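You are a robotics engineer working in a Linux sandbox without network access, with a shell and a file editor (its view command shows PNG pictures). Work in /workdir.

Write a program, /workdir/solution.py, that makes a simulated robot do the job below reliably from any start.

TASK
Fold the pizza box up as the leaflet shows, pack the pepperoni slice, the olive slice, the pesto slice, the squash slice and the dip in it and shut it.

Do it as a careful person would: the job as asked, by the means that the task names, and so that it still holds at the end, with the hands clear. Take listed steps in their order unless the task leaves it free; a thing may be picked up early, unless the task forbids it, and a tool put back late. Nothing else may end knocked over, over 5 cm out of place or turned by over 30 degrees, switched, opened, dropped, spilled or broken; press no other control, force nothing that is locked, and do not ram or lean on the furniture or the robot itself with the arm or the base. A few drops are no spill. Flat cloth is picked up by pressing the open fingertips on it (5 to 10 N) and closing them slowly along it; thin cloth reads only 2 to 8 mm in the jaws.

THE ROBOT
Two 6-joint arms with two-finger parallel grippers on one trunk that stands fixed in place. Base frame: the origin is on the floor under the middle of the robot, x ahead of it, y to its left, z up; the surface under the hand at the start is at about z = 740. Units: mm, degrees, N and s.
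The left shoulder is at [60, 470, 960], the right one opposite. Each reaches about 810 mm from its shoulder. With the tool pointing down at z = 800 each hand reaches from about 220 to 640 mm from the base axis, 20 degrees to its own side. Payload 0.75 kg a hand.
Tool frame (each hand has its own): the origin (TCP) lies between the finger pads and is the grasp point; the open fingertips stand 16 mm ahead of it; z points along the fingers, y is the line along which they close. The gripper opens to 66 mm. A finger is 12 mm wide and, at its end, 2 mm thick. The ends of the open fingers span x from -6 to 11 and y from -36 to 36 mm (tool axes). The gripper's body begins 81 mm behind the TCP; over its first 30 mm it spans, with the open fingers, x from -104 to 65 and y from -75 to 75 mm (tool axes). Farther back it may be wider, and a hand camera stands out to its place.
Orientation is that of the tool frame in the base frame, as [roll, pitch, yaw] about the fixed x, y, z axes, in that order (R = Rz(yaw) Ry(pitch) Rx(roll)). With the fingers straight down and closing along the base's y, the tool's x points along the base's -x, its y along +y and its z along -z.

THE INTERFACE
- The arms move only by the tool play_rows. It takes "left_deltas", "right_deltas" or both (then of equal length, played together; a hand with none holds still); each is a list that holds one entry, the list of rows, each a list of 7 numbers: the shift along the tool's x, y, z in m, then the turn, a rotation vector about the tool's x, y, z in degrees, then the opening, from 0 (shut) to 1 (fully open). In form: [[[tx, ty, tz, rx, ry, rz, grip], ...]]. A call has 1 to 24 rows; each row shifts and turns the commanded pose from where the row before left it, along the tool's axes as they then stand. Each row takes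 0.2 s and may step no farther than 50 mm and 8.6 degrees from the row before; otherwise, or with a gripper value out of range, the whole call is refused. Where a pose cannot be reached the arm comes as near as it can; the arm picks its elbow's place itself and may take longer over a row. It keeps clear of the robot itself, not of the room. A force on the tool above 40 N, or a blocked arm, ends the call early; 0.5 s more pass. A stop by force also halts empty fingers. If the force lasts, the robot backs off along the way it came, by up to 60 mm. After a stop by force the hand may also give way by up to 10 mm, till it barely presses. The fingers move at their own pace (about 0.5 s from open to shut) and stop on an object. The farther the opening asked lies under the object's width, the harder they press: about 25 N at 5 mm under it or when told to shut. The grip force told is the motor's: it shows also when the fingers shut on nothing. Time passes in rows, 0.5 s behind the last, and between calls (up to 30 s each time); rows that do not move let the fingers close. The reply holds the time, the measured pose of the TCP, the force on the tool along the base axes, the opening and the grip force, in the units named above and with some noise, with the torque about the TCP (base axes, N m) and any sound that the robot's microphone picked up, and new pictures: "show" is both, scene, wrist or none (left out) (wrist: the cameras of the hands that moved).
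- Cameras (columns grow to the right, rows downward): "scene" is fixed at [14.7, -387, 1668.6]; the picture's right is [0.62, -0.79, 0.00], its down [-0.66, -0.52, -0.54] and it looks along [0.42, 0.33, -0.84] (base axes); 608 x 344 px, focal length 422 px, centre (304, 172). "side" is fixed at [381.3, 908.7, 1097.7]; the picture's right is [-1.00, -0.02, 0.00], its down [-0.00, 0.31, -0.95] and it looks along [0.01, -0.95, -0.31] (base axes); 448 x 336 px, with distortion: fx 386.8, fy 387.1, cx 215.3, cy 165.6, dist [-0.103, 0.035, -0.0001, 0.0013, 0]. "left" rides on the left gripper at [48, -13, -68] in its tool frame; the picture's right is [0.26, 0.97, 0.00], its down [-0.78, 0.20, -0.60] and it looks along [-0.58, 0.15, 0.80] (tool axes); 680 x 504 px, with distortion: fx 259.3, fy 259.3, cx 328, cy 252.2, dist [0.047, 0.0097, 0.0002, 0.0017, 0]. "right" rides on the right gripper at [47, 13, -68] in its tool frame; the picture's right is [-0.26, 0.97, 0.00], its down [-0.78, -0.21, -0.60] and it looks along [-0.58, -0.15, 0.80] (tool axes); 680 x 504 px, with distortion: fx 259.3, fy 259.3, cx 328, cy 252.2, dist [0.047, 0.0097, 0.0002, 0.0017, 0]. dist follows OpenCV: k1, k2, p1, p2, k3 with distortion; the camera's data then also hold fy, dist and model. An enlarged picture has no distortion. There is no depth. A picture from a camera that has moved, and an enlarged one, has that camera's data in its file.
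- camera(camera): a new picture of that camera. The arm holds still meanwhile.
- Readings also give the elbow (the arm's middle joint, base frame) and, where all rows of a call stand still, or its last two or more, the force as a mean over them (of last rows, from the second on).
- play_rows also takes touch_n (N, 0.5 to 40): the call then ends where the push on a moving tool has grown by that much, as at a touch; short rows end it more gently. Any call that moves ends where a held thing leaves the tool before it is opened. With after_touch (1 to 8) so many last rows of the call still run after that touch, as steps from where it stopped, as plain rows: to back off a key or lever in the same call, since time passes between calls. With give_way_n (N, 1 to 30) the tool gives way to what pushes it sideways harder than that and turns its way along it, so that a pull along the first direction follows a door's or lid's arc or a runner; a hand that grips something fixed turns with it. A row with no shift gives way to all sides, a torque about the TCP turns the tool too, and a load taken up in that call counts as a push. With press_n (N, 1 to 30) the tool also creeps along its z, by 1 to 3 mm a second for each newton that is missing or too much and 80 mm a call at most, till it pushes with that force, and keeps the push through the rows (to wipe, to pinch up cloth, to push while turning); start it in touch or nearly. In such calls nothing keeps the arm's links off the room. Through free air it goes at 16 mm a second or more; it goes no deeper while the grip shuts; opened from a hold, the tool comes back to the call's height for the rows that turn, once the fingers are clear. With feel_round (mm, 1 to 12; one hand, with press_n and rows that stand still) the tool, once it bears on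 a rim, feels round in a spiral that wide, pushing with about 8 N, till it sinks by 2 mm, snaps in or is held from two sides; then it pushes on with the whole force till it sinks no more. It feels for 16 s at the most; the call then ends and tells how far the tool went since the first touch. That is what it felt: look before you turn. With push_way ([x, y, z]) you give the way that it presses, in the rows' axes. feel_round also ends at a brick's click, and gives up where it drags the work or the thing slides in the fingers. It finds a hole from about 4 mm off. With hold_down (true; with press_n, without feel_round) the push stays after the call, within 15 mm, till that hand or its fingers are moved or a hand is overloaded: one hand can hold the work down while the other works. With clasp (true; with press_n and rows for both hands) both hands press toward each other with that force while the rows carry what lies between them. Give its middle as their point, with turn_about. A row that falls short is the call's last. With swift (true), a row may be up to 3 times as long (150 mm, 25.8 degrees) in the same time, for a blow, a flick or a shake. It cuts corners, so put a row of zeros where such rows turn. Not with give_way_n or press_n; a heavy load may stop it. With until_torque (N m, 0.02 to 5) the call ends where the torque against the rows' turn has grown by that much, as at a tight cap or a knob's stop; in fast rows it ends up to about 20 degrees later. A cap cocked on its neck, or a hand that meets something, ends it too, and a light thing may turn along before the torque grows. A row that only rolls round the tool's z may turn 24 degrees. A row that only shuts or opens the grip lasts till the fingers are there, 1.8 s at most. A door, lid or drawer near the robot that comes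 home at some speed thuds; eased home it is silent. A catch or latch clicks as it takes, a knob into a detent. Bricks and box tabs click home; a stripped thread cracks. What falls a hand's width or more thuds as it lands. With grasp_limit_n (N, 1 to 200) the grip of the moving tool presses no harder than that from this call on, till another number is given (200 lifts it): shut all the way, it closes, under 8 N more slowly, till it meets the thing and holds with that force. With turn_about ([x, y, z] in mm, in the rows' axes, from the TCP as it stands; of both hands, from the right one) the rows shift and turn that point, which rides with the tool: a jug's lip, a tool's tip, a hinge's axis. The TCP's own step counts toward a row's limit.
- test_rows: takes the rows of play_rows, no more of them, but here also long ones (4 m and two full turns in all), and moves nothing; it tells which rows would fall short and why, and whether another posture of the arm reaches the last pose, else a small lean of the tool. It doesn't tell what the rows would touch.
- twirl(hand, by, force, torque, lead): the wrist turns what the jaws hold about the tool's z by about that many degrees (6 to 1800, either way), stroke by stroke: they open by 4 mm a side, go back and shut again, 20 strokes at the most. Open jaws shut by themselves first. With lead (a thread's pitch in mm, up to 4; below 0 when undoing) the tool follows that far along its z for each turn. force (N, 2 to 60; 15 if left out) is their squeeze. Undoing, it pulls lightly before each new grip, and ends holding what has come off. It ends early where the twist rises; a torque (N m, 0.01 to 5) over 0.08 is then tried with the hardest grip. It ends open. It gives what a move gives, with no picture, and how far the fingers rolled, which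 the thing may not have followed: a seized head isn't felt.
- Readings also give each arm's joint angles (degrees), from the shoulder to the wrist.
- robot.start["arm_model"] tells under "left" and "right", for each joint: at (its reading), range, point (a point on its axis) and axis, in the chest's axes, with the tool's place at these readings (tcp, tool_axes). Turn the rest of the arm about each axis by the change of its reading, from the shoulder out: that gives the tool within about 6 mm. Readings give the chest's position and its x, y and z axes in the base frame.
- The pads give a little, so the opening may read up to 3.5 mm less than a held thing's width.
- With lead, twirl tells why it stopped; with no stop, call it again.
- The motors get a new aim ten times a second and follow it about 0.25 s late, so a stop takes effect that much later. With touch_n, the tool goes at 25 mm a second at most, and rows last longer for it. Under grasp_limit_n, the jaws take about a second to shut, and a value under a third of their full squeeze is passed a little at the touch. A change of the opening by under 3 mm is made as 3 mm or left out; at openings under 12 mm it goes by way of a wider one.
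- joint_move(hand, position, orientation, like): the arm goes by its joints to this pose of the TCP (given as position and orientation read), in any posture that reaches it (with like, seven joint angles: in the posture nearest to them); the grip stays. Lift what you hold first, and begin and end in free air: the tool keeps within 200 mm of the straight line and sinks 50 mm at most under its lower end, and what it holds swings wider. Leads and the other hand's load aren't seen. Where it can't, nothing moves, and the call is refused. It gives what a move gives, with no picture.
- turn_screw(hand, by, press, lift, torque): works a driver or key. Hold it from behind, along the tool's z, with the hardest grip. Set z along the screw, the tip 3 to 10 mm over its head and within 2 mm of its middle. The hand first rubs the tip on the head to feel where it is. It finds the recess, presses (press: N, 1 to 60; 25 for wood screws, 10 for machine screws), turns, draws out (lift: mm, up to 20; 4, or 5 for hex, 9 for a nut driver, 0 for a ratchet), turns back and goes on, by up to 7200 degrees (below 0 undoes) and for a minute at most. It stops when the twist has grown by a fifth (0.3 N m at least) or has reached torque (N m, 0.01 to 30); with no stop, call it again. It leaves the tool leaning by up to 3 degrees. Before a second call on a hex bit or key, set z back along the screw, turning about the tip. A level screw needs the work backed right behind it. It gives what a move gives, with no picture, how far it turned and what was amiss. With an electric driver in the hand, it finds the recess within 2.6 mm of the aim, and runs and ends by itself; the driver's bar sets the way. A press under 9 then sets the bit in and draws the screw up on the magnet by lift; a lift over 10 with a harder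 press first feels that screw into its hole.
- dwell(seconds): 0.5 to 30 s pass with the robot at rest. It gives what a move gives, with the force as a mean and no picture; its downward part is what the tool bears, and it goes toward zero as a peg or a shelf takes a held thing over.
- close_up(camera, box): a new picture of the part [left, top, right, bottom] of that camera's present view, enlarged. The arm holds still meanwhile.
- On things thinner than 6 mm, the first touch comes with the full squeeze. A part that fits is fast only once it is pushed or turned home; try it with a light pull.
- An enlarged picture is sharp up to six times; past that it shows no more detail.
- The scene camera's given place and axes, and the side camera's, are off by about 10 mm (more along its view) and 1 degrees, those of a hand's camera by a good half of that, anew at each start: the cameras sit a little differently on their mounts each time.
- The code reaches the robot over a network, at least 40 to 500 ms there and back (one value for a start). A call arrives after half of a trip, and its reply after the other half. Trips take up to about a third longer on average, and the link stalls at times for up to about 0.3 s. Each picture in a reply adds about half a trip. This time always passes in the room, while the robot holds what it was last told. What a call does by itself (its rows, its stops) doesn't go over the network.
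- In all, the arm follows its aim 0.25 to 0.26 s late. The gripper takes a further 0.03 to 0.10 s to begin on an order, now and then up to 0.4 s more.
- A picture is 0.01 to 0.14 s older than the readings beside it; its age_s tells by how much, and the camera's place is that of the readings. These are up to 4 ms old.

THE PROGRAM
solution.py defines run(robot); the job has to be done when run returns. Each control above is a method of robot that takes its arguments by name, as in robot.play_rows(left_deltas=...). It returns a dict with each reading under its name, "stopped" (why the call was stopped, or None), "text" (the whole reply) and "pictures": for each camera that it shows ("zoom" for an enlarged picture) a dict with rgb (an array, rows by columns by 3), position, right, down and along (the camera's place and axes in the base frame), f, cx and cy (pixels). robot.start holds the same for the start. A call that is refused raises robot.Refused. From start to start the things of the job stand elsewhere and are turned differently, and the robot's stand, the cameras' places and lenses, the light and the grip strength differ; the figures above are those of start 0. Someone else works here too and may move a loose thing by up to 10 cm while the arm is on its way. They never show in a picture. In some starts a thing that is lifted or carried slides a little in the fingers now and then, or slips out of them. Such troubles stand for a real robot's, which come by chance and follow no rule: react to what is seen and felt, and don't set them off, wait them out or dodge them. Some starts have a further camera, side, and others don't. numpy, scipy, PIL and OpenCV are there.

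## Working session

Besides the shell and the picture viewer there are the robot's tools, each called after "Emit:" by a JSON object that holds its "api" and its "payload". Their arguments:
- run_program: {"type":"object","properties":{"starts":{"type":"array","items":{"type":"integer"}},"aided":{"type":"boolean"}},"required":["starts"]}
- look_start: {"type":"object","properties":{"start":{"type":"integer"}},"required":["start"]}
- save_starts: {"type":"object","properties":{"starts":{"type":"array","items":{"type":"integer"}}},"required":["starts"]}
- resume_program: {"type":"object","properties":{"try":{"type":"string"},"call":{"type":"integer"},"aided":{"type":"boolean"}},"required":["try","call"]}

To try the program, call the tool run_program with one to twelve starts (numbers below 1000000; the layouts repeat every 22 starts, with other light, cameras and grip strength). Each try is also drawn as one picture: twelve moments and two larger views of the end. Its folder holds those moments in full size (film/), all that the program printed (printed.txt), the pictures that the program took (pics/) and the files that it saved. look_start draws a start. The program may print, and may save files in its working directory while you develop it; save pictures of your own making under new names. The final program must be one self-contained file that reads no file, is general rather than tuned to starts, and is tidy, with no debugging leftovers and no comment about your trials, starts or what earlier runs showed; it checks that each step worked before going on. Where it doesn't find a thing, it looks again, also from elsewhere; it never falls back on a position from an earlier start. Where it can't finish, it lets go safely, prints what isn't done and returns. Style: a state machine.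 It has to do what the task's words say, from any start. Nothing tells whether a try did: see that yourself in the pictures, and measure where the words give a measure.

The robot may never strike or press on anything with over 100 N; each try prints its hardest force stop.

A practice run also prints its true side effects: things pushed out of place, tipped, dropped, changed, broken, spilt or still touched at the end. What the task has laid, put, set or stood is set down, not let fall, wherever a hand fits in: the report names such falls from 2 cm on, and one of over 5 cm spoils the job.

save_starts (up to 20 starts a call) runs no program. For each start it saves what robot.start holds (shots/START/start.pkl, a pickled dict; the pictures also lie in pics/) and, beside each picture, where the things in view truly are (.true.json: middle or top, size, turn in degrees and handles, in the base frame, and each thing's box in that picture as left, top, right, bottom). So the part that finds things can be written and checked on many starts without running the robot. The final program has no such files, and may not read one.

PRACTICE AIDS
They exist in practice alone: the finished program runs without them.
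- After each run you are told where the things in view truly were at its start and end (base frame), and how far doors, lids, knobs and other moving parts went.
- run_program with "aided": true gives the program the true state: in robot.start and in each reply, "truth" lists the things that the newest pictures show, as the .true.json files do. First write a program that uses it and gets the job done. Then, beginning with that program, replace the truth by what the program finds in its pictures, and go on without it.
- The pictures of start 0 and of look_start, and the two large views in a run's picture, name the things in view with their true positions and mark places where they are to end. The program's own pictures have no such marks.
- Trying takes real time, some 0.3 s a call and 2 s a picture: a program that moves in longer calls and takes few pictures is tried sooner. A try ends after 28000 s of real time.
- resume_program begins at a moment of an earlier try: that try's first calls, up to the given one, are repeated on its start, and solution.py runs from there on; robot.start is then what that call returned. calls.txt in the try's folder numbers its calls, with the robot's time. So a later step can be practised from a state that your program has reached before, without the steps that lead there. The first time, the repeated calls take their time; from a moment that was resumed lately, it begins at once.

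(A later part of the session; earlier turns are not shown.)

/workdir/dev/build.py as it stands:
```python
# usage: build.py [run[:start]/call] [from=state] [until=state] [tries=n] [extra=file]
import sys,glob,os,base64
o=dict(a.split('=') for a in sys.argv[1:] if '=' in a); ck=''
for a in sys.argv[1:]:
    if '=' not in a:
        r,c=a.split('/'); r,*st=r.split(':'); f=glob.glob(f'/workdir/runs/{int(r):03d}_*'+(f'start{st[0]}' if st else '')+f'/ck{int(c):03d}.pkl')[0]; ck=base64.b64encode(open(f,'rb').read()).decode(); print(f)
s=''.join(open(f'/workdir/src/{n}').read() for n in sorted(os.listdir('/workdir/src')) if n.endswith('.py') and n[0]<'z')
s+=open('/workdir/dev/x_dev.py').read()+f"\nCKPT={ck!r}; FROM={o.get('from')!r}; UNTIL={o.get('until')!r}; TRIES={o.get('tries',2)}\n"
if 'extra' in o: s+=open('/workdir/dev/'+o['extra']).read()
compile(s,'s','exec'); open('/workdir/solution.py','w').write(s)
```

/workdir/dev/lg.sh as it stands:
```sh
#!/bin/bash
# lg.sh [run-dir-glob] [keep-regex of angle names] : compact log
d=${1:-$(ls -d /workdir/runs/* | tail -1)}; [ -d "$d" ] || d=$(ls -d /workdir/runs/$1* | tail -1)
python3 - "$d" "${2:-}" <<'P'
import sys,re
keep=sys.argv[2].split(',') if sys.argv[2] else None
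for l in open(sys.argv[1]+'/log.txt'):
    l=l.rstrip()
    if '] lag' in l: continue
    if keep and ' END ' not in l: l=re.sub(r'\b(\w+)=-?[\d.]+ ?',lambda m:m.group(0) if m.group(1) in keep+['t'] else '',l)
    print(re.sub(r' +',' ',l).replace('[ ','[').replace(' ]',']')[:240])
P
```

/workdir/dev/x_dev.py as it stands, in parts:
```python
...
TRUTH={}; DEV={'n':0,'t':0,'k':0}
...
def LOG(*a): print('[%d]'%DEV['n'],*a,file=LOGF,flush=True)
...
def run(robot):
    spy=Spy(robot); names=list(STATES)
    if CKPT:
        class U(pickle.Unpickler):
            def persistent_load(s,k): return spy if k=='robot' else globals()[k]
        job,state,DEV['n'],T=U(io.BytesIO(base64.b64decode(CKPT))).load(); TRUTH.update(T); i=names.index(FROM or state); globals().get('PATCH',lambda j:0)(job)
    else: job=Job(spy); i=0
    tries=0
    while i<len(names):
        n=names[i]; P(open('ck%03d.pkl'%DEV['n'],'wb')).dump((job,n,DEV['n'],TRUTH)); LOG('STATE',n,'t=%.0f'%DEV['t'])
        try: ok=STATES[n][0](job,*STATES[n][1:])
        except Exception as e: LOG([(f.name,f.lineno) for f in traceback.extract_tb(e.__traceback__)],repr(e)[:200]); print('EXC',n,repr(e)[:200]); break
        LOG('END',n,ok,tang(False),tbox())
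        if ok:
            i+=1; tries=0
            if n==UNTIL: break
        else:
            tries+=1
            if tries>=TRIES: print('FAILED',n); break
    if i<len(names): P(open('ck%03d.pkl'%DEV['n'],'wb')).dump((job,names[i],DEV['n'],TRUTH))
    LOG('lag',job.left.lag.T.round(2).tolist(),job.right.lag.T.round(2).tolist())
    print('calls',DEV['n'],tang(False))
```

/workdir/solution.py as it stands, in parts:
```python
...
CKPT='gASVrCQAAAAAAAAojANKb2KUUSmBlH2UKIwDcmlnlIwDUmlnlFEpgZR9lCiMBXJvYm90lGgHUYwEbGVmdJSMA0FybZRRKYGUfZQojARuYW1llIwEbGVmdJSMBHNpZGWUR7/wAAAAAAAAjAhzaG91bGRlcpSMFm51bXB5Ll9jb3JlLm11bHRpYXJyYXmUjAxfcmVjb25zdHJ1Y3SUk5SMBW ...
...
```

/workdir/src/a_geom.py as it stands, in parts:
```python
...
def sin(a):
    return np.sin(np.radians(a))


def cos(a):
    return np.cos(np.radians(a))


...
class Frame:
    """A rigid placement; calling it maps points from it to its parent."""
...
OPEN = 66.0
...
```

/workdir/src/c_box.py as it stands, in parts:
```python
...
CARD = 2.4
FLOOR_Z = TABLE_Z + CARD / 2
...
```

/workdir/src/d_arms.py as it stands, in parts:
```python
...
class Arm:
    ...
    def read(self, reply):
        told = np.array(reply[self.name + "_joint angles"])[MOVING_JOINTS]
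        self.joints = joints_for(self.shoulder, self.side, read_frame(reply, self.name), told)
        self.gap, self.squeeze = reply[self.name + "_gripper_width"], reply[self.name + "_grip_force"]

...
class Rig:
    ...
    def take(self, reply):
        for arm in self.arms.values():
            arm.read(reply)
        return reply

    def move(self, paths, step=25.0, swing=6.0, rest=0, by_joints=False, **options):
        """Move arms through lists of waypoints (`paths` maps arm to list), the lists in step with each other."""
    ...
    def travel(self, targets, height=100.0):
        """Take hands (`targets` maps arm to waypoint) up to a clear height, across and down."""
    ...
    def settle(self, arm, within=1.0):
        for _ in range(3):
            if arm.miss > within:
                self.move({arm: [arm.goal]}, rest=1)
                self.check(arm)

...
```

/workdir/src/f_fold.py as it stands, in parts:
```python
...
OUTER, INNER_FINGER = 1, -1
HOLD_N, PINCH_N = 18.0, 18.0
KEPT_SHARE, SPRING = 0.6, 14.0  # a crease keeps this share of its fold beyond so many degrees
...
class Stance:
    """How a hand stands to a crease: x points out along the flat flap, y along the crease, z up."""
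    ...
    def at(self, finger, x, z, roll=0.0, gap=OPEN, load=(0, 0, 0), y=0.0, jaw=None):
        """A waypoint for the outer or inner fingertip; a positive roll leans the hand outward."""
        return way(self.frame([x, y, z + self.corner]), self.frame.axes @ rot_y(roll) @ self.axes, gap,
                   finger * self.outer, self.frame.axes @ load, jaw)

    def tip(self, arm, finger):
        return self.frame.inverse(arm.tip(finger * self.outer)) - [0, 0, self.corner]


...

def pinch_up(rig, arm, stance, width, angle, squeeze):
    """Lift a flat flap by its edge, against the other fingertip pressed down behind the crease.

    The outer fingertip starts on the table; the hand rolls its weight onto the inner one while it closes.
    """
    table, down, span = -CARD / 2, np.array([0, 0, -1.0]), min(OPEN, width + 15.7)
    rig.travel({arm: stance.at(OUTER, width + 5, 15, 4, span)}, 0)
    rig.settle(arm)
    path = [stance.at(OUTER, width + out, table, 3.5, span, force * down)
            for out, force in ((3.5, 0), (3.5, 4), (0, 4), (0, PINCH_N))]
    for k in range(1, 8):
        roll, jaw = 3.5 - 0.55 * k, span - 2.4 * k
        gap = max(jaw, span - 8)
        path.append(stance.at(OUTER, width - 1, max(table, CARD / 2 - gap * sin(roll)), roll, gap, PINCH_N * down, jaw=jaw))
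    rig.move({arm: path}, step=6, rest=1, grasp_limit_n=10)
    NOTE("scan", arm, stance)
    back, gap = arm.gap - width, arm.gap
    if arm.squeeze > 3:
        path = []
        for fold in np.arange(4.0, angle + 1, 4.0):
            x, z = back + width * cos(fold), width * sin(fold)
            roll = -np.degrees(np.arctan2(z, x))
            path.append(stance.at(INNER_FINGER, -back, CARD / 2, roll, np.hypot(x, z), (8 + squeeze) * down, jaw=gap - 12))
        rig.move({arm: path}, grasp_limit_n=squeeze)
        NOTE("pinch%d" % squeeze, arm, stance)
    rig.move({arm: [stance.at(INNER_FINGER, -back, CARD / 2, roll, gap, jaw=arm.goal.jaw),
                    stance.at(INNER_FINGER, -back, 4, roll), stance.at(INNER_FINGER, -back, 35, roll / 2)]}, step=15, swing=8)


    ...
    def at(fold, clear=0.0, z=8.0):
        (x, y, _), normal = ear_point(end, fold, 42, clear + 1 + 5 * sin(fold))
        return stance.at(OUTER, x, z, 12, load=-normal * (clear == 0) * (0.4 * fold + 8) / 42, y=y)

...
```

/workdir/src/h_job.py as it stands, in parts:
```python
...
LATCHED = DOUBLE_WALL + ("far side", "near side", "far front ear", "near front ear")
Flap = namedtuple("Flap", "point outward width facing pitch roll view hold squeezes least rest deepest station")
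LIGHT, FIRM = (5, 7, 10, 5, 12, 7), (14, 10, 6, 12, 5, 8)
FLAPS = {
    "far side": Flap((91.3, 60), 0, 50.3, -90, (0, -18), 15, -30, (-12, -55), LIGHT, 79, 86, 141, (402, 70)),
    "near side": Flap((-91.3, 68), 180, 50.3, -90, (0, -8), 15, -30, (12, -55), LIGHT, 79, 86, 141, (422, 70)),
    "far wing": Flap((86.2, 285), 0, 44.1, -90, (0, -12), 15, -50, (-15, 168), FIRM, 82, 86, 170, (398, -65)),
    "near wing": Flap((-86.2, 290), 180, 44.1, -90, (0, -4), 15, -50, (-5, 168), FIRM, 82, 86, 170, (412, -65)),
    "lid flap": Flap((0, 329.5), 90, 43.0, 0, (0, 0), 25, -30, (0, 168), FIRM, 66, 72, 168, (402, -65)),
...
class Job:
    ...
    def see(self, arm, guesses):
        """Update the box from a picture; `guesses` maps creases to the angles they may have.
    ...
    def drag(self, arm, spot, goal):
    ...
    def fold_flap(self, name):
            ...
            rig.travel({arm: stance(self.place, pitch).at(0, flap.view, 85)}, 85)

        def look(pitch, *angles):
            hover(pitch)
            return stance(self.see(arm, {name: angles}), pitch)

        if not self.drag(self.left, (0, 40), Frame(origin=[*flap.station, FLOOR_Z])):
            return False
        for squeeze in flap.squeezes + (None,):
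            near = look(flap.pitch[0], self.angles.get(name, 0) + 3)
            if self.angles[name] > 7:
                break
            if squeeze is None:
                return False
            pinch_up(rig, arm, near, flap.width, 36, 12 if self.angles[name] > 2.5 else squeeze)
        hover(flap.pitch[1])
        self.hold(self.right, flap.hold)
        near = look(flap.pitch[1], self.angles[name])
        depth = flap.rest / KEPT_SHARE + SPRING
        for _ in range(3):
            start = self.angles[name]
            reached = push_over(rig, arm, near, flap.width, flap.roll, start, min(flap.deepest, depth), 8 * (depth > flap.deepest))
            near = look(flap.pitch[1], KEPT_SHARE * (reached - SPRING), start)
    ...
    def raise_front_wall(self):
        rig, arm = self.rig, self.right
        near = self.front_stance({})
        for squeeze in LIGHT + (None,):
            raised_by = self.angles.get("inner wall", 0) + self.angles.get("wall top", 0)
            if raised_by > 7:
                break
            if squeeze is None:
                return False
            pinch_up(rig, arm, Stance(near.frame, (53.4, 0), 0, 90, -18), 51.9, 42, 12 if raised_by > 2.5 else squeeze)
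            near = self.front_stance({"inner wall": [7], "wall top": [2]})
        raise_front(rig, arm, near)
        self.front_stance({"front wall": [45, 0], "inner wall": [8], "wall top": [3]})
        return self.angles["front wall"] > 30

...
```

Emit:
{"api": "resume_program", "payload": {"try": "040_start8", "call": 323, "aided": true}}

```text
start 8: the program ran to its end; ended at 775 s after 31 calls; force stops 1, the hardest at 45 N; side effects: none; picture: runs/041_start8/film.png
truly, at the start (base frame, mm): pizza box middle [355.0, 49.0, 741.0], turned 3.0 degrees; pepperoni slice middle [326.0, -290.0, 759.0], turned -89.0 degrees; pizza box inside top [355.0, 50.0, 742.0], turned 3.0 degrees; olive slice middle [332.0, -380.0, 759.0], turned -88.0 degrees; pesto slice middle [434.0, -284.0, 759.0], turned -84.0 degrees; squash slice middle [440.0, -374.0, 759.0], turned -88.0 degrees; dip middle [539.0, -323.0, 760.0], turned -87.0 degrees; pizza box left front ear middle [245.0, -78.0, 741.0], turned to -0.0 degrees (shut 90.0, open 0.0); pizza box front wall middle [361.0, -72.0, 741.0], turned to -0.0 degrees (shut 90.0, open 0.0); pizza box left side middle [239.0, 44.0, 741.0], turned to 0.0 degrees (shut 90.0, open 0.0); pizza box wall top middle [362.0, -100.0, 741.0], turned to -0.0 degrees (shut 90.0, open 0.0); pizza box inner wall middle [363.0, -128.0, 741.0], turned to -0.0 degrees (shut 90.0, open 0.0); pizza box right front ear middle [477.0, -68.0, 741.0], turned to -0.0 degrees (shut 90.0, open 0.0); pizza box right side middle [472.0, 54.0, 741.0], turned to 0.0 degrees (shut 90.0, open 0.0); pizza box left back ear middle [234.0, 164.0, 741.0], turned to 0.0 degrees (shut 90.0, open 0.0); pizza box back wall middle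 [350.0, 170.0, 741.0], turned to -0.0 degrees (shut 90.0, open 0.0)
truly, at the end (base frame, mm): pizza box middle [422.0, -72.0, 741.0], turned 0.0 degrees; pepperoni slice middle [326.0, -290.0, 759.0], turned -89.0 degrees; pizza box inside top [422.0, -71.0, 743.0], turned 0.0 degrees; olive slice middle [332.0, -380.0, 759.0], turned -88.0 degrees; pesto slice middle [434.0, -284.0, 759.0], turned -84.0 degrees; squash slice middle [440.0, -374.0, 759.0], turned -88.0 degrees; dip middle [539.0, -323.0, 760.0], turned -87.0 degrees; pizza box left lid wing middle [315.0, 169.0, 746.0], turned to 14.4 degrees (shut 90.0, open 0.0); pizza box lid middle [422.0, 165.0, 741.0], turned to 0.0 degrees (shut 90.0, open 0.0); pizza box lid flap middle [422.0, 278.0, 741.0], turned to 0.2 degrees (shut 90.0, open 0.0); pizza box back wall middle [422.0, 49.0, 741.0], turned to -0.0 degrees (shut 90.0, open 0.0); pizza box left back ear middle [358.0, 23.0, 767.0], turned to 84.5 degrees (shut 90.0, open 0.0); pizza box right lid wing middle [529.0, 169.0, 741.0], turned to 0.0 degrees (shut 90.0, open 0.0); serving board middle [434.0, -329.0, 745.0], turned -87.0 degrees; pizza box right back ear middle [486.0, 23.0, 767.0], turned to 84.1 degrees (shut 90.0, open 0.0); pizza box wall top middle [422.0, -165.0, 792.0], turned to 91.3 degrees (shut 90.0, open 0.0)
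truly, parts that move: pizza box left front ear turns from 90 (shut) to 0 (open) degrees: -0 at the start, -0 to 91.4 on the way, 89.6 at the end; pizza box front wall turns from 90 (shut) to 0 (open) degrees: -0 at the start, -0 to 90.7 on the way, 89.4 at the end; pizza box left side turns from 90 (shut) to 0 (open) degrees: 0 at the start, 0 to 91.7 on the way, 89.4 at the end; pizza box wall top turns from 90 (shut) to 0 (open) degrees: -0 at the start, -0 to 91.3 on the way, 91.3 at the end; pizza box inner wall turns from 90 (shut) to 0 (open) degrees: -0 at the start, -0 to 109 on the way, 87.9 at the end; pizza box right front ear turns from 90 (shut) to 0 (open) degrees: -0 at the start, -0 to 96.6 on the way, 89.6 at the end; pizza box right side turns from 90 (shut) to 0 (open) degrees: 0 at the start, 0 to 91.7 on the way, 89.4 at the end; pizza box left back ear turns from 90 (shut) to 0 (open) degrees: 0 at the start, 0 to 84.5 on the way, 84.5 at the end
EXC near wing Trouble('a move was cut short: stopped in row 9 (left hand): the force on the tool passed its limit at 45 N (the readings are from after the stop); the commanded pose is now the measured one')
calls 354 ns=89.4 nfe=89.6 wt=91.3 iw=87.9 nbe=84.5 fw=89.4 ffe=89.6 fs=89.4 fbe=84.1 ng=14.4
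```

```bash
cd /workdir; dev/lg.sh "" ng,fg,lf,bw,lid
```

```text
[323] STATE near wing t=701
[326] see l 145 153 [400. 71.6] -1.0 | T ([403.0, 68.0], -1.0, 0) 
[328] hold [400.1 112.6 743.2] miss [-0.7 1. -0.5] gap 63.6 0.1 F [-2. 0. 15.] | 
[332] see l 146 153 [414.1 -62.7] 0.8 | T ([417.0, -66.0], 1.0, 0) 
[335] see l 147 164 [413.2 -63.4] 0.6 ng=2 | T ([417.0, -66.0], 1.0, 0) 
[338] scan o [44.2 -0.3 1.5] i [-2.4 0. 1.4] miss [3.7 -0.1 0.1] gap 46.6 12.4 F [-10. 8. 25.] | ng=2.2
[339] pinch14 o [27.4 0.4 20.] i [-1.8 0.3 1.9] miss [-3.8 0.3 -3.2] gap 34.3 0.0 F [-10. 8. 30.] | 
[342] see l 144 162 [414.9 -66.2] -0.1 ng=2 | T ([419.0, -69.0], 0.0, 0) 
[345] scan o [44.2 -0.3 1.5] i [-6.5 0.1 1.4] miss [1.7 -0.1 0.1] gap 50.7 10.3 F [-11. 9. 28.] | ng=2.8
[346] pinch10 o [26.3 0.1 20.7] i [-6.3 -0. 1.9] miss [-4.5 0.1 -2.8] gap 37.7 0.0 F [-7. 6. 24.] | ng=0.8
[349] see l 145 160 [415.9 -68.1] -0.4 ng=3 | T ([420.0, -71.0], 0.0, 0) ng=0.8
[353] scan o [44.6 -0.3 1.8] i [-5.9 0.1 1.7] miss [2.1 -0.1 0.4] gap 50.5 9.3 F [-9. 7. 24.] | ng=3.5
[354] TEXT ['stops so far: 1, the hardest at 45 N', 'stopped in row 9 (left hand): the force on the tool passed its limit at 45 N (the readings are from after the stop); the commanded pose is now the measured one']
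[354] [('run', 1267), ('fold_flap', 1067), ('pinch_up', 745), ('move', 558), ('play', 575)] Trouble('a move was cut short: stopped in row 9 (left hand): the force on the tool passed its limit at 45 N (the readings are from after the stop); 
```

```bash
cd /workdir/dev; cat > x3.py <<'E'
def PATCH(job):
    job.latched=True; job.angles.update(dict.fromkeys(LATCHED,90))
def exp(job):
    rig,arm,flap=job.rig,job.left,FLAPS['near wing']; width=flap.width
    job.drag(arm,(0,40),Frame(origin=[*flap.station,FLOOR_Z]))
    def rep(tag,stance):
        o,i=stance.tip(arm,1),stance.tip(arm,-1); a=TRUTH['near wing']['now']
        LOG('%-8s ng=%.1f oz-iz=%.1f overlap=%.2f ix=%.1f iz=%.1f gap=%.1f sq=%.1f'%(tag,a,o[2]-i[2],width*sin(a)+1.2-(o[2]-i[2]+1.2),i[0],i[2],arm.gap,arm.squeeze),DEV['left'])
    for limit,squeeze,stepdeg,P,last in ((10,7,4,18,7),(10,10,4,18,7),(10,10,1,18,7),(10,10,12,18,7),(10,10,4,24,7),(6,8,4,18,7),(10,13,4,18,7),(10,5,1,18,7)):
        rig.travel({arm: Stance(job.place,flap.point,flap.outward,flap.facing,0).at(0,flap.view,85)},85)
        stance=Stance(job.see(arm,{'near wing':[2]}),flap.point,flap.outward,flap.facing,0)
        LOG('CASE',limit,squeeze,stepdeg,P)
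        table, down, span = -CARD / 2, np.array([0, 0, -1.0]), min(OPEN, width + 15.7)
        rig.travel({arm: stance.at(OUTER, width + 5, 15, 4, span)}, 0); rig.settle(arm)
        rig.move({arm:[stance.at(OUTER, width + out, table, 3.5, span, force * down) for out, force in ((3.5, 0), (3.5, 4), (0, 4))]},step=6,rest=1); rep('touch4',stance)
        rig.move({arm:[stance.at(OUTER, width, table, 3.5, span, P * down)]},rest=1); rep('press',stance)
        path=[]
        for k in range(1, last+1):
            roll, jaw = 3.5 - 0.55 * k, span - 2.4 * k
            gap = max(jaw, span - 8)
            path.append(stance.at(OUTER, width - 1, max(table, CARD / 2 - gap * sin(roll)), roll, gap, P * down, jaw=jaw))
        rig.move({arm: path}, step=6, rest=1, grasp_limit_n=limit); rep('scan',stance)
        back, gap = arm.gap - width, arm.gap
        path=[]
        for fold in np.arange(12.0,3.5,-stepdeg)[::-1]:
            x, z = back + width * cos(fold), width * sin(fold); roll = -np.degrees(np.arctan2(z, x))
            path.append(stance.at(INNER_FINGER, -back, CARD / 2, roll, np.hypot(x, z), (6 + squeeze) * down, jaw=gap - 12))
        rig.move({arm: path}, grasp_limit_n=squeeze, swing=8.4); rep('lift',stance)
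        rig.take(rig.robot.dwell(seconds=2)); rep('dwell',stance)
        rig.move({arm: [stance.at(INNER_FINGER, -back, CARD / 2, roll, gap, jaw=arm.goal.jaw),
                    stance.at(INNER_FINGER, -back, 4, roll), stance.at(INNER_FINGER, -back, 35, roll / 2)]}, step=15, swing=8)
    return True
STATES={'exp':(exp,)}
E
python3 build.py 40/323 extra=x3.py from=exp
```

```text
/workdir/runs/040_start8/ck323.pkl
```

Emit:
{"api": "resume_program", "payload": {"try": "040_start8", "call": 323, "aided": true}}

```text
start 8: the program ran to its end; ended at 888 s after 92 calls; force stops 0; side effects: none; picture: runs/042_start8/film.png
truly, at the start (base frame, mm): pizza box middle [355.0, 49.0, 741.0], turned 3.0 degrees; pepperoni slice middle [326.0, -290.0, 759.0], turned -89.0 degrees; pizza box inside top [355.0, 50.0, 742.0], turned 3.0 degrees; olive slice middle [332.0, -380.0, 759.0], turned -88.0 degrees; pesto slice middle [434.0, -284.0, 759.0], turned -84.0 degrees; squash slice middle [440.0, -374.0, 759.0], turned -88.0 degrees; dip middle [539.0, -323.0, 760.0], turned -87.0 degrees; pizza box left front ear middle [245.0, -78.0, 741.0], turned to -0.0 degrees (shut 90.0, open 0.0); pizza box front wall middle [361.0, -72.0, 741.0], turned to -0.0 degrees (shut 90.0, open 0.0); pizza box left side middle [239.0, 44.0, 741.0], turned to 0.0 degrees (shut 90.0, open 0.0); pizza box wall top middle [362.0, -100.0, 741.0], turned to -0.0 degrees (shut 90.0, open 0.0); pizza box inner wall middle [363.0, -128.0, 741.0], turned to -0.0 degrees (shut 90.0, open 0.0); pizza box right front ear middle [477.0, -68.0, 741.0], turned to -0.0 degrees (shut 90.0, open 0.0); pizza box right side middle [472.0, 54.0, 741.0], turned to 0.0 degrees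 (shut 90.0, open 0.0); pizza box left back ear middle [234.0, 164.0, 741.0], turned to 0.0 degrees (shut 90.0, open 0.0); pizza box back wall middle [350.0, 170.0, 741.0], turned to -0.0 degrees (shut 90.0, open 0.0)
truly, at the end (base frame, mm): pizza box middle [433.0, -76.0, 741.0], turned -5.0 degrees; pepperoni slice middle [326.0, -290.0, 759.0], turned -89.0 degrees; pizza box inside top [434.0, -75.0, 743.0], turned -5.0 degrees; olive slice middle [332.0, -380.0, 759.0], turned -88.0 degrees; pesto slice middle [434.0, -284.0, 759.0], turned -84.0 degrees; squash slice middle [440.0, -374.0, 759.0], turned -88.0 degrees; dip middle [539.0, -323.0, 760.0], turned -87.0 degrees; pizza box left lid wing middle [349.0, 174.0, 744.0], turned to 9.0 degrees (shut 90.0, open 0.0); pizza box lid middle [456.0, 160.0, 741.0], turned to 0.0 degrees (shut 90.0, open 0.0); pizza box lid flap middle [466.0, 272.0, 741.0], turned to 0.1 degrees (shut 90.0, open 0.0); pizza box left back ear middle [379.0, 25.0, 767.0], turned to 84.5 degrees (shut 90.0, open 0.0); pizza box back wall middle [445.0, 45.0, 741.0], turned to -0.0 degrees (shut 90.0, open 0.0); pizza box right lid wing middle [563.0, 154.0, 741.0], turned to 0.0 degrees (shut 90.0, open 0.0); serving board middle [434.0, -329.0, 745.0], turned -87.0 degrees; pizza box wall top middle [425.0, -169.0, 792.0], turned to 91.3 degrees (shut 90.0, open 0.0); pizza box left front ear middle [363.0, -163.0, 767.0], turned to 89.6 degrees (shut 90.0, open 0.0)
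truly, parts that move: pizza box left front ear turns from 90 (shut) to 0 (open) degrees: -0 at the start, -0 to 89.6 on the way, 89.6 at the end; pizza box front wall turns from 90 (shut) to 0 (open) degrees: -0 at the start, -0 to 89.4 on the way, 89.4 at the end; pizza box left side turns from 90 (shut) to 0 (open) degrees: 0 at the start, 0 to 89.4 on the way, 89.4 at the end; pizza box wall top turns from 90 (shut) to 0 (open) degrees: -0 at the start, -0 to 91.3 on the way, 91.3 at the end; pizza box inner wall turns from 90 (shut) to 0 (open) degrees: -0 at the start, -0 to 87.9 on the way, 87.9 at the end; pizza box right front ear turns from 90 (shut) to 0 (open) degrees: -0 at the start, -0 to -0 on the way, -0 at the end; pizza box right side turns from 90 (shut) to 0 (open) degrees: 0 at the start, 0 to 89.4 on the way, 89.4 at the end; pizza box left back ear turns from 90 (shut) to 0 (open) degrees: 0 at the start, 0 to 84.5 on the way, 84.5 at the end
calls 415 ns=89.4 wt=91.3 iw=87.9 nbe=84.5 fw=89.4 fs=89.4 fbe=84.1 ffe=89.6 nfe=89.6 ng=9
```

```bash
cd /workdir; dev/lg.sh "" | grep -v " see "
```

```text
[323] STATE exp t=701
[328] hold [400.8 112.6 743.2] miss [0.1 1.1 -0.6] gap 63.6 0.1 F [4. -3. 14.] | ns=89.4 wt=91.3 iw=87.9 nbe=84.5 fw=89.4 fs=89.4 fbe=84.1
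[335] CASE 10 7 4 18
[339] touch4 ng=0.0 oz-iz=-3.2 overlap=3.17 ix=-11.5 iz=2.5 gap=60.2 sq=1.8 [-10. 6. 9.]
[340] press ng=0.0 oz-iz=-3.3 overlap=3.26 ix=-11.5 iz=2.4 gap=60.2 sq=1.9 [0. -2. 30.]
[341] scan ng=3.0 oz-iz=0.2 overlap=2.12 ix=-5.6 iz=1.5 gap=50.0 sq=7.7 [-10. 6. 22.]
[342] lift ng=14.9 oz-iz=8.8 overlap=2.51 ix=-5.6 iz=1.7 gap=49.5 sq=7.4 [-6. 4. 16.]
[343] dwell ng=15.2 oz-iz=9.1 overlap=2.47 ix=-5.7 iz=1.7 gap=49.5 sq=7.6 [-5. 4. 17.]
[346] CASE 10 10 4 18
[350] touch4 ng=1.4 oz-iz=-3.4 overlap=4.47 ix=-12.3 iz=2.5 gap=60.7 sq=1.9 [-10. 9. 15.]
[351] press ng=1.4 oz-iz=-3.4 overlap=4.44 ix=-12.1 iz=2.3 gap=60.4 sq=0.6 [-2. 0. 31.]
[352] scan ng=3.2 oz-iz=0.1 overlap=2.35 ix=-5.0 iz=1.2 gap=48.6 sq=8.9 [-10. 7. 26.]
[353] lift ng=15.7 oz-iz=9.0 overlap=2.89 ix=-5.1 iz=1.1 gap=48.3 sq=8.8 [-7. 5. 22.]
[354] dwell ng=15.7 oz-iz=9.1 overlap=2.80 ix=-5.0 iz=1.0 gap=48.3 sq=8.4 [-5. 5. 21.]
[357] CASE 10 10 1 18
[359] touch4 ng=2.8 oz-iz=-3.2 overlap=5.38 ix=-10.3 iz=2.3 gap=59.8 sq=3.5 [-14. 9. 18.]
[360] press ng=2.8 oz-iz=-3.3 overlap=5.46 ix=-10.1 iz=2.3 gap=59.7 sq=2.1 [-1. -1. 34.]
[361] scan ng=4.8 oz-iz=-0.1 overlap=3.81 ix=-4.4 iz=1.3 gap=48.1 sq=9.0 [-12. 10. 27.]
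[362] lift ng=17.3 oz-iz=8.8 overlap=4.31 ix=-4.4 iz=1.1 gap=47.4 sq=9.0 [-8. 7. 24.]
[363] dwell ng=17.4 oz-iz=8.9 overlap=4.30 ix=-4.3 iz=1.1 gap=47.4 sq=8.4 [-8. 7. 25.]
[366] CASE 10 10 12 18
[368] touch4 ng=4.2 oz-iz=-3.4 overlap=6.60 ix=-11.2 iz=2.2 gap=61.0 sq=2.5 [-11. 10. 15.]
[369] press ng=4.2 oz-iz=-3.3 overlap=6.49 ix=-11.1 iz=1.9 gap=60.9 sq=2.5 [-3. 1. 32.]
[370] scan ng=6.8 oz-iz=0.1 overlap=5.16 ix=-5.7 iz=0.8 gap=49.1 sq=8.4 [-10. 8. 25.]
[371] lift ng=19.0 oz-iz=8.7 overlap=5.65 ix=-5.7 iz=1.0 gap=48.6 sq=8.7 [-4. 4. 20.]
[372] dwell ng=19.1 oz-iz=8.7 overlap=5.72 ix=-5.7 iz=1.0 gap=48.6 sq=9.1 [-5. 4. 19.]
[375] CASE 10 10 4 24
[378] touch4 ng=5.6 oz-iz=-3.1 overlap=7.44 ix=-11.4 iz=2.0 gap=60.2 sq=1.7 [-11. 8. 14.]
[379] press ng=5.6 oz-iz=-3.3 overlap=7.62 ix=-11.1 iz=2.0 gap=59.8 sq=0.8 [2. -2. 36.]
[380] scan ng=8.0 oz-iz=-0.1 overlap=6.20 ix=-6.3 iz=0.8 gap=49.6 sq=8.5 [-10. 8. 28.]
[381] lift ng=20.4 oz-iz=8.8 overlap=6.54 ix=-6.2 iz=1.0 gap=49.1 sq=7.9 [-7. 5. 20.]
[382] dwell ng=20.7 oz-iz=9.0 overlap=6.60 ix=-6.4 iz=1.0 gap=49.0 sq=8.6 [-1. 1. 20.]
[385] CASE 6 8 4 18
[388] touch4 ng=6.8 oz-iz=-3.3 overlap=8.49 ix=-11.5 iz=2.7 gap=60.9 sq=1.5 [-11. 8. 13.]
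[389] press ng=6.8 oz-iz=-3.4 overlap=8.57 ix=-11.3 iz=2.6 gap=60.5 sq=0.7 [-4. 2. 28.]
[390] scan ng=9.3 oz-iz=-0.1 overlap=7.18 ix=-6.2 iz=1.4 gap=50.0 sq=7.6 [-8. 7. 25.]
[391] lift ng=21.4 oz-iz=8.6 overlap=7.51 ix=-6.3 iz=1.4 gap=49.5 sq=6.1 [-6. 3. 17.]
[392] dwell ng=21.6 oz-iz=8.6 overlap=7.61 ix=-6.3 iz=1.5 gap=49.3 sq=6.1 [-4. 2. 17.]
[395] CASE 10 13 4 18
[400] touch4 ng=7.5 oz-iz=-3.6 overlap=9.37 ix=-12.9 iz=2.6 gap=60.9 sq=2.3 [-10. 8. 15.]
[401] press ng=7.5 oz-iz=-3.5 overlap=9.23 ix=-12.6 iz=2.3 gap=60.5 sq=0.7 [-3. 1. 29.]
[402] scan ng=10.1 oz-iz=-0.1 overlap=7.80 ix=-7.0 iz=1.1 gap=50.7 sq=9.8 [-10. 8. 23.]
[403] lift ng=22.8 oz-iz=8.9 overlap=8.19 ix=-7.0 iz=1.2 gap=50.0 sq=11.9 [-7. 5. 24.]
[404] dwell ng=22.9 oz-iz=8.9 overlap=8.26 ix=-7.1 iz=1.2 gap=50.0 sq=10.7 [-6. 5. 24.]
[407] CASE 10 5 1 18
[410] touch4 ng=8.4 oz-iz=-3.1 overlap=9.55 ix=-11.4 iz=2.5 gap=60.2 sq=2.4 [-11. 6. 11.]
[411] press ng=8.4 oz-iz=-3.2 overlap=9.63 ix=-11.2 iz=2.2 gap=59.8 sq=1.5 [-8. 6. 29.]
[412] scan ng=11.0 oz-iz=-0.0 overlap=8.45 ix=-6.6 iz=1.4 gap=50.7 sq=8.9 [-11. 9. 24.]
[413] lift ng=23.7 oz-iz=8.9 overlap=8.79 ix=-6.6 iz=1.6 gap=50.0 sq=4.3 [-8. 4. 14.]
[414] dwell ng=23.8 oz-iz=9.0 overlap=8.78 ix=-6.6 iz=1.5 gap=50.0 sq=5.0 [-6. 5. 14.]
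[415] END exp True ns=89.4 wt=91.3 iw=87.9 nbe=84.5 fw=89.4 fs=89.4 fbe=84.1 ffe=89.6 nfe=89.6 ng=9 ([433.0, -76.0], -5.0, 0)
```

```bash
cd /workdir
cat > dev/ed.py <<'E'
def sub(f,a,b,n=1):
    f='/workdir/src/'+f if '/' not in f else f
    s=open(f).read(); assert s.count(a)>=1,(f,a); assert n==0 or s.count(a)==1,('multi',f,a); open(f,'w').write(s.replace(a,b))
def cut(f,a,b,new):
    f='/workdir/src/'+f if '/' not in f else f
    s=open(f).read(); i=s.index(a); j=s.index(b,i) if b else len(s); open(f,'w').write(s[:i]+new+s[j:])
E
cd dev; python3 - <<'E'
from ed import *
sub('f_fold.py','((3.5, 0), (3.5, 4), (0, 4), (0, PINCH_N))','((3.5, 0), (3.5, 4), (0, 4), (0, 12))')
sub('f_fold.py','roll, gap, PINCH_N * down, jaw=jaw))','roll, gap,\n                              min(12 + 2 * k, PINCH_N) * down, jaw=jaw))')
sub('f_fold.py','HOLD_N, PINCH_N = 18.0, 18.0','HOLD_N, PINCH_N = 18.0, 17.0')
sub('f_fold.py','''        for fold in np.arange(4.0, angle + 1, 4.0):
''','''        for fold in (3, 6, *np.arange(7, 14, 0.25 if slowly else 3.5), *range(16, angle + 1, 4)):
''')
sub('f_fold.py','(8 + squeeze) * down','(6 + squeeze) * down')
sub('f_fold.py','def pinch_up(rig, arm, stance, width, angle, squeeze):','def pinch_up(rig, arm, stance, width, angle, squeeze, slowly):')
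sub('f_fold.py','''inner one while it closes.
''','''inner one while it closes.
    A flat edge may slip; lifted slowly, its crease takes a little set first, and the next pinch holds.
''')
sub('h_job.py','LIGHT, FIRM = (5, 7, 10, 5, 12, 7), (14, 10, 6, 12, 5, 8)\n','SQUEEZES = (7, 8, 10, 6, 9, 5, 10, 8)\n')
sub('h_job.py',' squeezes least',' least')
sub('h_job.py',' LIGHT,','',0); sub('h_job.py',' FIRM,','',0)
sub('h_job.py','flap.squeezes + (None,)','SQUEEZES + (None,)'); sub('h_job.py','LIGHT + (None,)','SQUEEZES + (None,)')
sub('h_job.py','36, 12 if self.angles[name] > 2.5 else squeeze)','36, squeeze, self.angles[name] < 4.5)')
sub('h_job.py','42, 12 if raised_by > 2.5 else squeeze)','44, squeeze, raised_by < 4.5)')
sub('/workdir/dev/x_dev.py','    if CKPT:',"    if CKPT and robot.start['time_s']>1:")
E
python3 build.py 40/323 extra=p1.py
```

```text
/workdir/runs/040_start8/ck323.pkl
```

Emit:
{"api": "resume_program", "payload": {"try": "040_start8", "call": 323, "aided": true}}

```text
start 8: the program ran to its end; ended at 1196 s after 204 calls; force stops 0; side effects: none; picture: runs/043_start8/film.png
truly, at the start (base frame, mm): pizza box middle [355.0, 49.0, 741.0], turned 3.0 degrees; pepperoni slice middle [326.0, -290.0, 759.0], turned -89.0 degrees; pizza box inside top [355.0, 50.0, 742.0], turned 3.0 degrees; olive slice middle [332.0, -380.0, 759.0], turned -88.0 degrees; pesto slice middle [434.0, -284.0, 759.0], turned -84.0 degrees; squash slice middle [440.0, -374.0, 759.0], turned -88.0 degrees; dip middle [539.0, -323.0, 760.0], turned -87.0 degrees; pizza box left front ear middle [245.0, -78.0, 741.0], turned to -0.0 degrees (shut 90.0, open 0.0); pizza box front wall middle [361.0, -72.0, 741.0], turned to -0.0 degrees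 (shut 90.0, open 0.0); pizza box left side middle [239.0, 44.0, 741.0], turned to 0.0 degrees (shut 90.0, open 0.0); pizza box wall top middle [362.0, -100.0, 741.0], turned to -0.0 degrees (shut 90.0, open 0.0); pizza box inner wall middle [363.0, -128.0, 741.0], turned to -0.0 degrees (shut 90.0, open 0.0); pizza box right front ear middle [477.0, -68.0, 741.0], turned to -0.0 degrees (shut 90.0, open 0.0); pizza box right side middle [472.0, 54.0, 741.0], turned to 0.0 degrees (shut 90.0, open 0.0); pizza box left back ear middle [234.0, 164.0, 741.0], turned to 0.0 degrees (shut 90.0, open 0.0); pizza box back wall middle [350.0, 170.0, 741.0], turned to -0.0 degrees (shut 90.0, open 0.0)
truly, at the end (base frame, mm): pizza box middle [420.0, -77.0, 741.0], turned -1.0 degrees; pepperoni slice middle [326.0, -290.0, 759.0], turned -89.0 degrees; pizza box inside top [420.0, -76.0, 743.0], turned -1.0 degrees; olive slice middle [332.0, -380.0, 759.0], turned -88.0 degrees; pesto slice middle [434.0, -284.0, 759.0], turned -84.0 degrees; squash slice middle [440.0, -374.0, 759.0], turned -88.0 degrees; dip middle [539.0, -323.0, 760.0], turned -87.0 degrees; pizza box lid middle [425.0, 160.0, 741.0], turned to 0.0 degrees (shut 90.0, open 0.0); pizza box lid flap middle [427.0, 272.0, 741.0], turned to 0.1 degrees (shut 90.0, open 0.0); pizza box right lid wing middle [532.0, 162.0, 741.0], turned to 0.1 degrees (shut 90.0, open 0.0); pizza box left lid wing middle [336.0, 165.0, 761.0], turned to 83.7 degrees (shut 90.0, open 0.0); pizza box back wall middle [423.0, 44.0, 741.0], turned to -0.0 degrees (shut 90.0, open 0.0); pizza box right back ear middle [486.0, 17.0, 767.0], turned to 84.1 degrees (shut 90.0, open 0.0); pizza box left back ear middle [358.0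, 19.0, 767.0], turned to 84.5 degrees (shut 90.0, open 0.0); serving board middle [434.0, -329.0, 745.0], turned -87.0 degrees; pizza box wall top middle [418.0, -170.0, 792.0], turned to 91.2 degrees (shut 90.0, open 0.0)
truly, parts that move: pizza box left front ear turns from 90 (shut) to 0 (open) degrees: -0 at the start, -0 to 89.6 on the way, 89.6 at the end; pizza box front wall turns from 90 (shut) to 0 (open) degrees: -0 at the start, -0 to 89.4 on the way, 89.4 at the end; pizza box left side turns from 90 (shut) to 0 (open) degrees: 0 at the start, 0 to 89.4 on the way, 89.4 at the end; pizza box wall top turns from 90 (shut) to 0 (open) degrees: -0 at the start, -0 to 91.3 on the way, 91.2 at the end; pizza box inner wall turns from 90 (shut) to 0 (open) degrees: -0 at the start, -0 to 87.9 on the way, 87.9 at the end; pizza box right front ear turns from 90 (shut) to 0 (open) degrees: -0 at the start, -0 to -0 on the way, -0 at the end; pizza box right side turns from 90 (shut) to 0 (open) degrees: 0 at the start, 0 to 89.4 on the way, 89.3 at the end; pizza box left back ear turns from 90 (shut) to 0 (open) degrees: 0 at the start, 0 to 84.5 on the way, 84.5 at the end
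FAILED far wing
calls 527 ns=89.4 wt=91.2 iw=87.9 nbe=84.5 fw=89.4 fs=89.3 fbe=84.1 ffe=89.6 nfe=89.6 ng=83.7
```

```bash
cd /workdir; dev/lg.sh "" ng,fg,lf,bw,lid
```

```text
[323] STATE near wing t=701
[326] see l 146 154 [400.1 71.4] -1.0 | T ([403.0, 68.0], -1.0, 0) 
[328] hold [399.6 112.1 743.1] miss [-1.2 0.7 -0.6] gap 63.6 0.1 F [4. -3. 16.] | 
[332] see l 143 153 [415.2 -63.5] 0.8 | T ([418.0, -67.0], 1.0, 0) 
[335] see l 141 159 [414.8 -64.] 0.7 ng=1 | T ([418.0, -67.0], 1.0, 0) 
[340] scan o [44.4 -0.1 0.4] i [-6.3 0.2 0.6] miss [1.8 0. -0.8] gap 50.7 9.0 F [-9. 7. 21.] | ng=2
[342] pinch7 o [28.8 -0.3 20.3] i [-4.1 -0.4 1.4] miss [-2.2 -0.4 -3.3] gap 37.9 0.1 F [-7. 6. 16.] | 
[345] see l 148 164 [415.7 -65.5] 0.4 ng=3 | T ([420.0, -69.0], 1.0, 0) 
[349] scan o [44.3 -0.9 1.9] i [-6.4 -0.5 1.8] miss [1.8 -0.7 0.5] gap 50.7 8.2 F [-11. 9. 26.] | ng=2.5
[351] pinch8 o [25.8 -0.3 20.3] i [-5.7 -0.5 2.] miss [-4.5 -0.4 -3.] gap 36.4 0.0 F [-7. 6. 19.] | 
[354] see l 149 165 [417.9 -69.] 0.3 ng=-0 | T ([422.0, -72.0], 0.0, 0) 
[357] scan o [43.9 0.6 1.] i [-5.6 1.3 0.9] miss [1.9 1. -0.4] gap 49.5 7.9 F [-10. 8. 22.] | ng=2.6
[359] pinch10 o [26.2 1.2 20.] i [-4.2 1.2 1.7] miss [-4.1 1.2 -3.3] gap 35.5 0.1 F [-6. 4. 19.] | 
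[362] see l 144 161 [418.8 -70.4] -0.0 ng=3 | T ([423.0, -74.0], 0.0, 0) 
[365] scan o [44. -0.8 1.6] i [-9.7 -0.3 1.5] miss [-0.1 -0.6 0.2] gap 53.7 8.7 F [-12. 10. 25.] | ng=2.9
[367] pinch6 o [27. -0.4 21.6] i [-8.5 -0.3 2.1] miss [-3.8 -0.4 -2.3] gap 40.5 0.0 F [-8. 6. 16.] | 
[370] see l 150 165 [421.2 -73.8] -0.2 ng=-0 | T ([425.0, -76.0], 0.0, 0) 
[374] scan o [43.9 0.6 0.9] i [-6.9 1. 1.2] miss [1.3 0.8 -0.3] gap 50.8 10.7 F [-11. 9. 23.] | ng=2.3
[376] pinch9 o [26.2 0.9 19.5] i [-5.4 0.9 1.5] miss [-4.1 0.9 -3.7] gap 36.4 0.1 F [-7. 5. 18.] | 
[379] see l 145 161 [423.3 -75.6] -0.5 ng=2 | T ([427.0, -79.0], 0.0, 0) 
[383] scan o [44.3 1.1 1.2] i [-6.9 1.3 1.3] miss [1.5 1.2 -0.1] gap 51.2 9.8 F [-11. 7. 24.] | ng=2.7
[385] pinch5 o [28.3 0.9 21.4] i [-5.2 1. 2.] miss [-2.7 0.9 -2.4] gap 38.6 0.0 F [-7. 5. 14.] | 
[388] see l 140 160 [424.9 -78.2] -0.8 ng=1 | T ([429.0, -81.0], -1.0, 0) 
[392] scan o [44. 0.6 1.6] i [-7. 0.9 1.4] miss [1.3 0.7 0.2] gap 51.0 9.1 F [-12. 9. 25.] | ng=2.8
[394] pinch10 o [25.7 0.8 20.4] i [-6.5 0.9 1.8] miss [-4.8 0.9 -3.1] gap 37.2 0.0 F [-6. 5. 19.] | 
[397] see l 151 165 [426.3 -81.] -1.2 ng=-0 | T ([430.0, -84.0], -1.0, 0) 
[402] scan o [43.8 0.1 1.1] i [-8.1 0.6 1.] miss [0.6 0.4 -0.3] gap 51.9 8.8 F [-11. 10. 26.] | ng=3.3
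[404] pinch8 o [34. 0.2 26.3] i [-8.4 0.5 1.5] miss [-1.2 0.4 -0.3] gap 49.1 4.8 F [-12. 9. 23.] | ng=40.1
[407] see l 141 156 [428.4 -82.9] -1.4 ng=17 | T ([432.0, -86.0], -1.0, 0) ng=15.9
[410] hold [426.6 82.9 743.] miss [-0.9 -2.3 -1.9] gap 66.0 0.3 F [9. 13. 18.] | ng=15.9
[412] see l 131 147 [428.5 -83.5] -1.2 ng=21 | T ([432.0, -87.0], -1.0, 0) ng=15.9
[415] over 162 o [-29.3 1.4 10.9] i [-92.5 0.3 28.2] miss [-3.6 0.9 -0.9] gap 65.6 0.2 F [-8. 2. 6.] | ng=158.9
[418] see l 118 158 [425.7 -87.5] -2.7 ng=84 | T ([429.0, -89.0], -3.0, 0) ng=83.9
[420] END near wing True ns=89.4 wt=91.2 iw=87.9 nbe=84.5 fw=89.4 fs=89.3 fbe=84.1 ffe=89.6 nfe=89.6 ng=83.9 ([429.0, -89.0], -3.0, 0)
[420] STATE far wing t=943
[424] see l 138 149 [425.9 -86.4] -2.8 ng=85 | T ([429.0, -89.0], -3.0, 0) 
[426] hold [428.8 -45. 743.2] miss [0.9 1.4 -0.9] gap 65.5 0.1 F [10. -12. 13.] | 
[430] see l 141 153 [391.7 -65.2] -3.5 ng=85 | T ([395.0, -69.0], -4.0, 0) 
[432] hold [392.9 -23.9 743.2] miss [-1.2 1.4 -0.9] gap 65.3 0.1 F [-1. 1. 16.] | 
[436] see l 142 154 [394.2 -66.1] -3.2 ng=85 | T ([398.0, -70.0], -3.0, 0) 
[438] hold [398.2 -25.7 743.4] miss [1.7 0.5 -0.7] gap 65.5 0.1 F [2. -3. 13.] | 
[442] see l 143 154 [394.3 -66.] -3.2 ng=85 | T ([398.0, -69.0], -3.0, 0) 
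[444] hold [394.5 -25.3 743.3] miss [-2. 0.8 -0.8] gap 65.5 0.1 F [-2. -0. 14.] | 
[448] see l 142 153 [394.6 -66.1] -3.1 ng=85 | T ([398.0, -69.0], -3.0, 0) 
[450] hold [396.4 -25.5 743.5] miss [-0.4 0.7 -0.6] gap 65.3 0.1 F [4. -5. 14.] | 
[452] END far wing False ns=89.4 wt=91.2 iw=87.9 nbe=84.5 fw=89.4 fs=89.3 fbe=84.1 ffe=89.6 nfe=89.6 ng=83.9 ([399.0, -67.0], -3.0, 0)
[452] STATE far wing t=1003
[455] see l 101 105 [395.9 -64.7] -3.0 ng=86 fg=0 | T ([399.0, -67.0], -3.0, 0) ng=83.9
[458] scan o [41.8 2.1 -0.5] i [-9.4 1.7 -0.1] miss [-1. 1.9 -1.7] gap 51.2 10.9 F [14. -8. 9.] | fg=2.5 ng=83.9
[460] pinch7 o [31.8 -1.1 21.9] i [-2.5 -1.6 0.8] miss [0.3 -1.3 -2.8] gap 40.3 0.0 F [0. -4. 8.] | ng=83.9
[463] see l 97 101 [399.2 -66.6] -3.2 ng=86 fg=-0 | T ([402.0, -69.0], -3.0, 0) ng=83.8
[468] scan o [41.6 1.7 -0.7] i [-11.8 1.6 -0.3] miss [-2.3 1.6 -1.9] gap 53.4 9.5 F [15. -7. 10.] | fg=2.7 ng=83.8
[470] pinch8 o [28.2 0.2 21.2] i [-8. -0.1 0.4] miss [-3.1 0. -3.4] gap 41.8 0.0 F [1. -4. 11.] | ng=83.8
[473] see l 90 96 [401.3 -67.9] -2.9 ng=86 fg=-0 | T ([404.0, -70.0], -3.0, 0) ng=83.8
[476] scan o [41.2 3.7 -0.8] i [-10.8 3.3 -0.5] miss [-2. 3.5 -2.] gap 52.0 7.9 F [15. -8. 8.] | fg=2.4 ng=83.8
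[478] pinch10 o [27.9 1.1 19.7] i [-5.2 0.8 0.3] miss [-2.6 1. -4.2] gap 38.4 0.0 F [-0. -3. 14.] | ng=83.8
[481] see l 97 101 [404.7 -68.8] -2.5 ng=86 fg=-0 | T ([408.0, -72.0], -3.0, 0) ng=83.8
[486] scan o [41.1 4.2 -1.] i [-11.7 3.9 -0.5] miss [-2.5 4.1 -2.1] gap 52.9 9.3 F [16. -8. 9.] | fg=2.3 ng=83.8
[488] pinch6 o [30.2 1.7 20.8] i [-5.4 1.4 0.2] miss [-1. 1.6 -3.7] gap 41.1 0.1 F [1. -3. 10.] | ng=83.8
[491] see l 98 102 [406.5 -70.6] -2.3 ng=86 fg=0 | T ([410.0, -73.0], -2.0, 0) ng=83.8
[495] scan o [39.3 3.5 -0.9] i [-11.9 3.3 -0.4] miss [-3.5 3.4 -2.] gap 51.2 10.8 F [15. -9. 8.] | fg=2.7 ng=83.8
[497] pinch9 o [27.7 1.7 20.7] i [-6.7 1.4 0.2] miss [-3.8 1.5 -3.8] gap 40.0 0.1 F [0. -4. 13.] | ng=83.8
[500] see l 97 103 [409.9 -71.3] -1.7 ng=86 fg=-0 | T ([413.0, -74.0], -2.0, 0) ng=83.8
[504] scan o [41. 3.4 -0.7] i [-10.7 2.9 -0.5] miss [-2.1 3.2 -2.] gap 51.7 8.6 F [16. -8. 9.] | fg=2.6 ng=83.8
[506] pinch5 o [28.9 0.5 20.5] i [-5.4 0.4 0.] miss [-2.3 0.5 -3.9] gap 40.0 0.1 F [2. -5. 8.] | fg=0.7 ng=83.8
[509] see l 98 103 [411.1 -71.9] -1.5 ng=86 fg=0 | T ([414.0, -75.0], -1.0, 0) fg=0.7 ng=83.8
[512] scan o [40.9 2.2 -0.5] i [-9.3 1.9 -0.1] miss [-1.4 2.1 -1.7] gap 50.2 7.9 F [14. -6. 7.] | fg=3.1 ng=83.8
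[514] pinch10 o [29.4 -0.6 20.3] i [-2.5 -1. 0.4] miss [-1.3 -0.8 -3.8] gap 37.6 0.0 F [-0. -3. 13.] | ng=83.8
[517] see l 96 100 [415.4 -73.9] -1.3 ng=86 fg=-0 | T ([418.0, -76.0], -1.0, 0) ng=83.8
[522] scan o [41.4 2.1 -0.6] i [-10.3 1.8 -0.2] miss [-1.6 2. -1.8] gap 51.7 8.9 F [16. -8. 8.] | fg=2.6 ng=83.8
[524] pinch8 o [27. 0. 20.1] i [-5.8 -0.2 0.5] miss [-3.4 -0.1 -3.8] gap 38.2 0.1 F [0. -4. 11.] | ng=83.7
[527] see l 97 101 [417.3 -74.7] -1.2 ng=86 fg=-0 | T ([420.0, -77.0], -1.0, 0) ng=83.7
[527] END far wing False ns=89.4 wt=91.2 iw=87.9 nbe=84.5 fw=89.4 fs=89.3 fbe=84.1 ffe=89.6 nfe=89.6 ng=83.7 ([420.0, -77.0], -1.0, 0)
```

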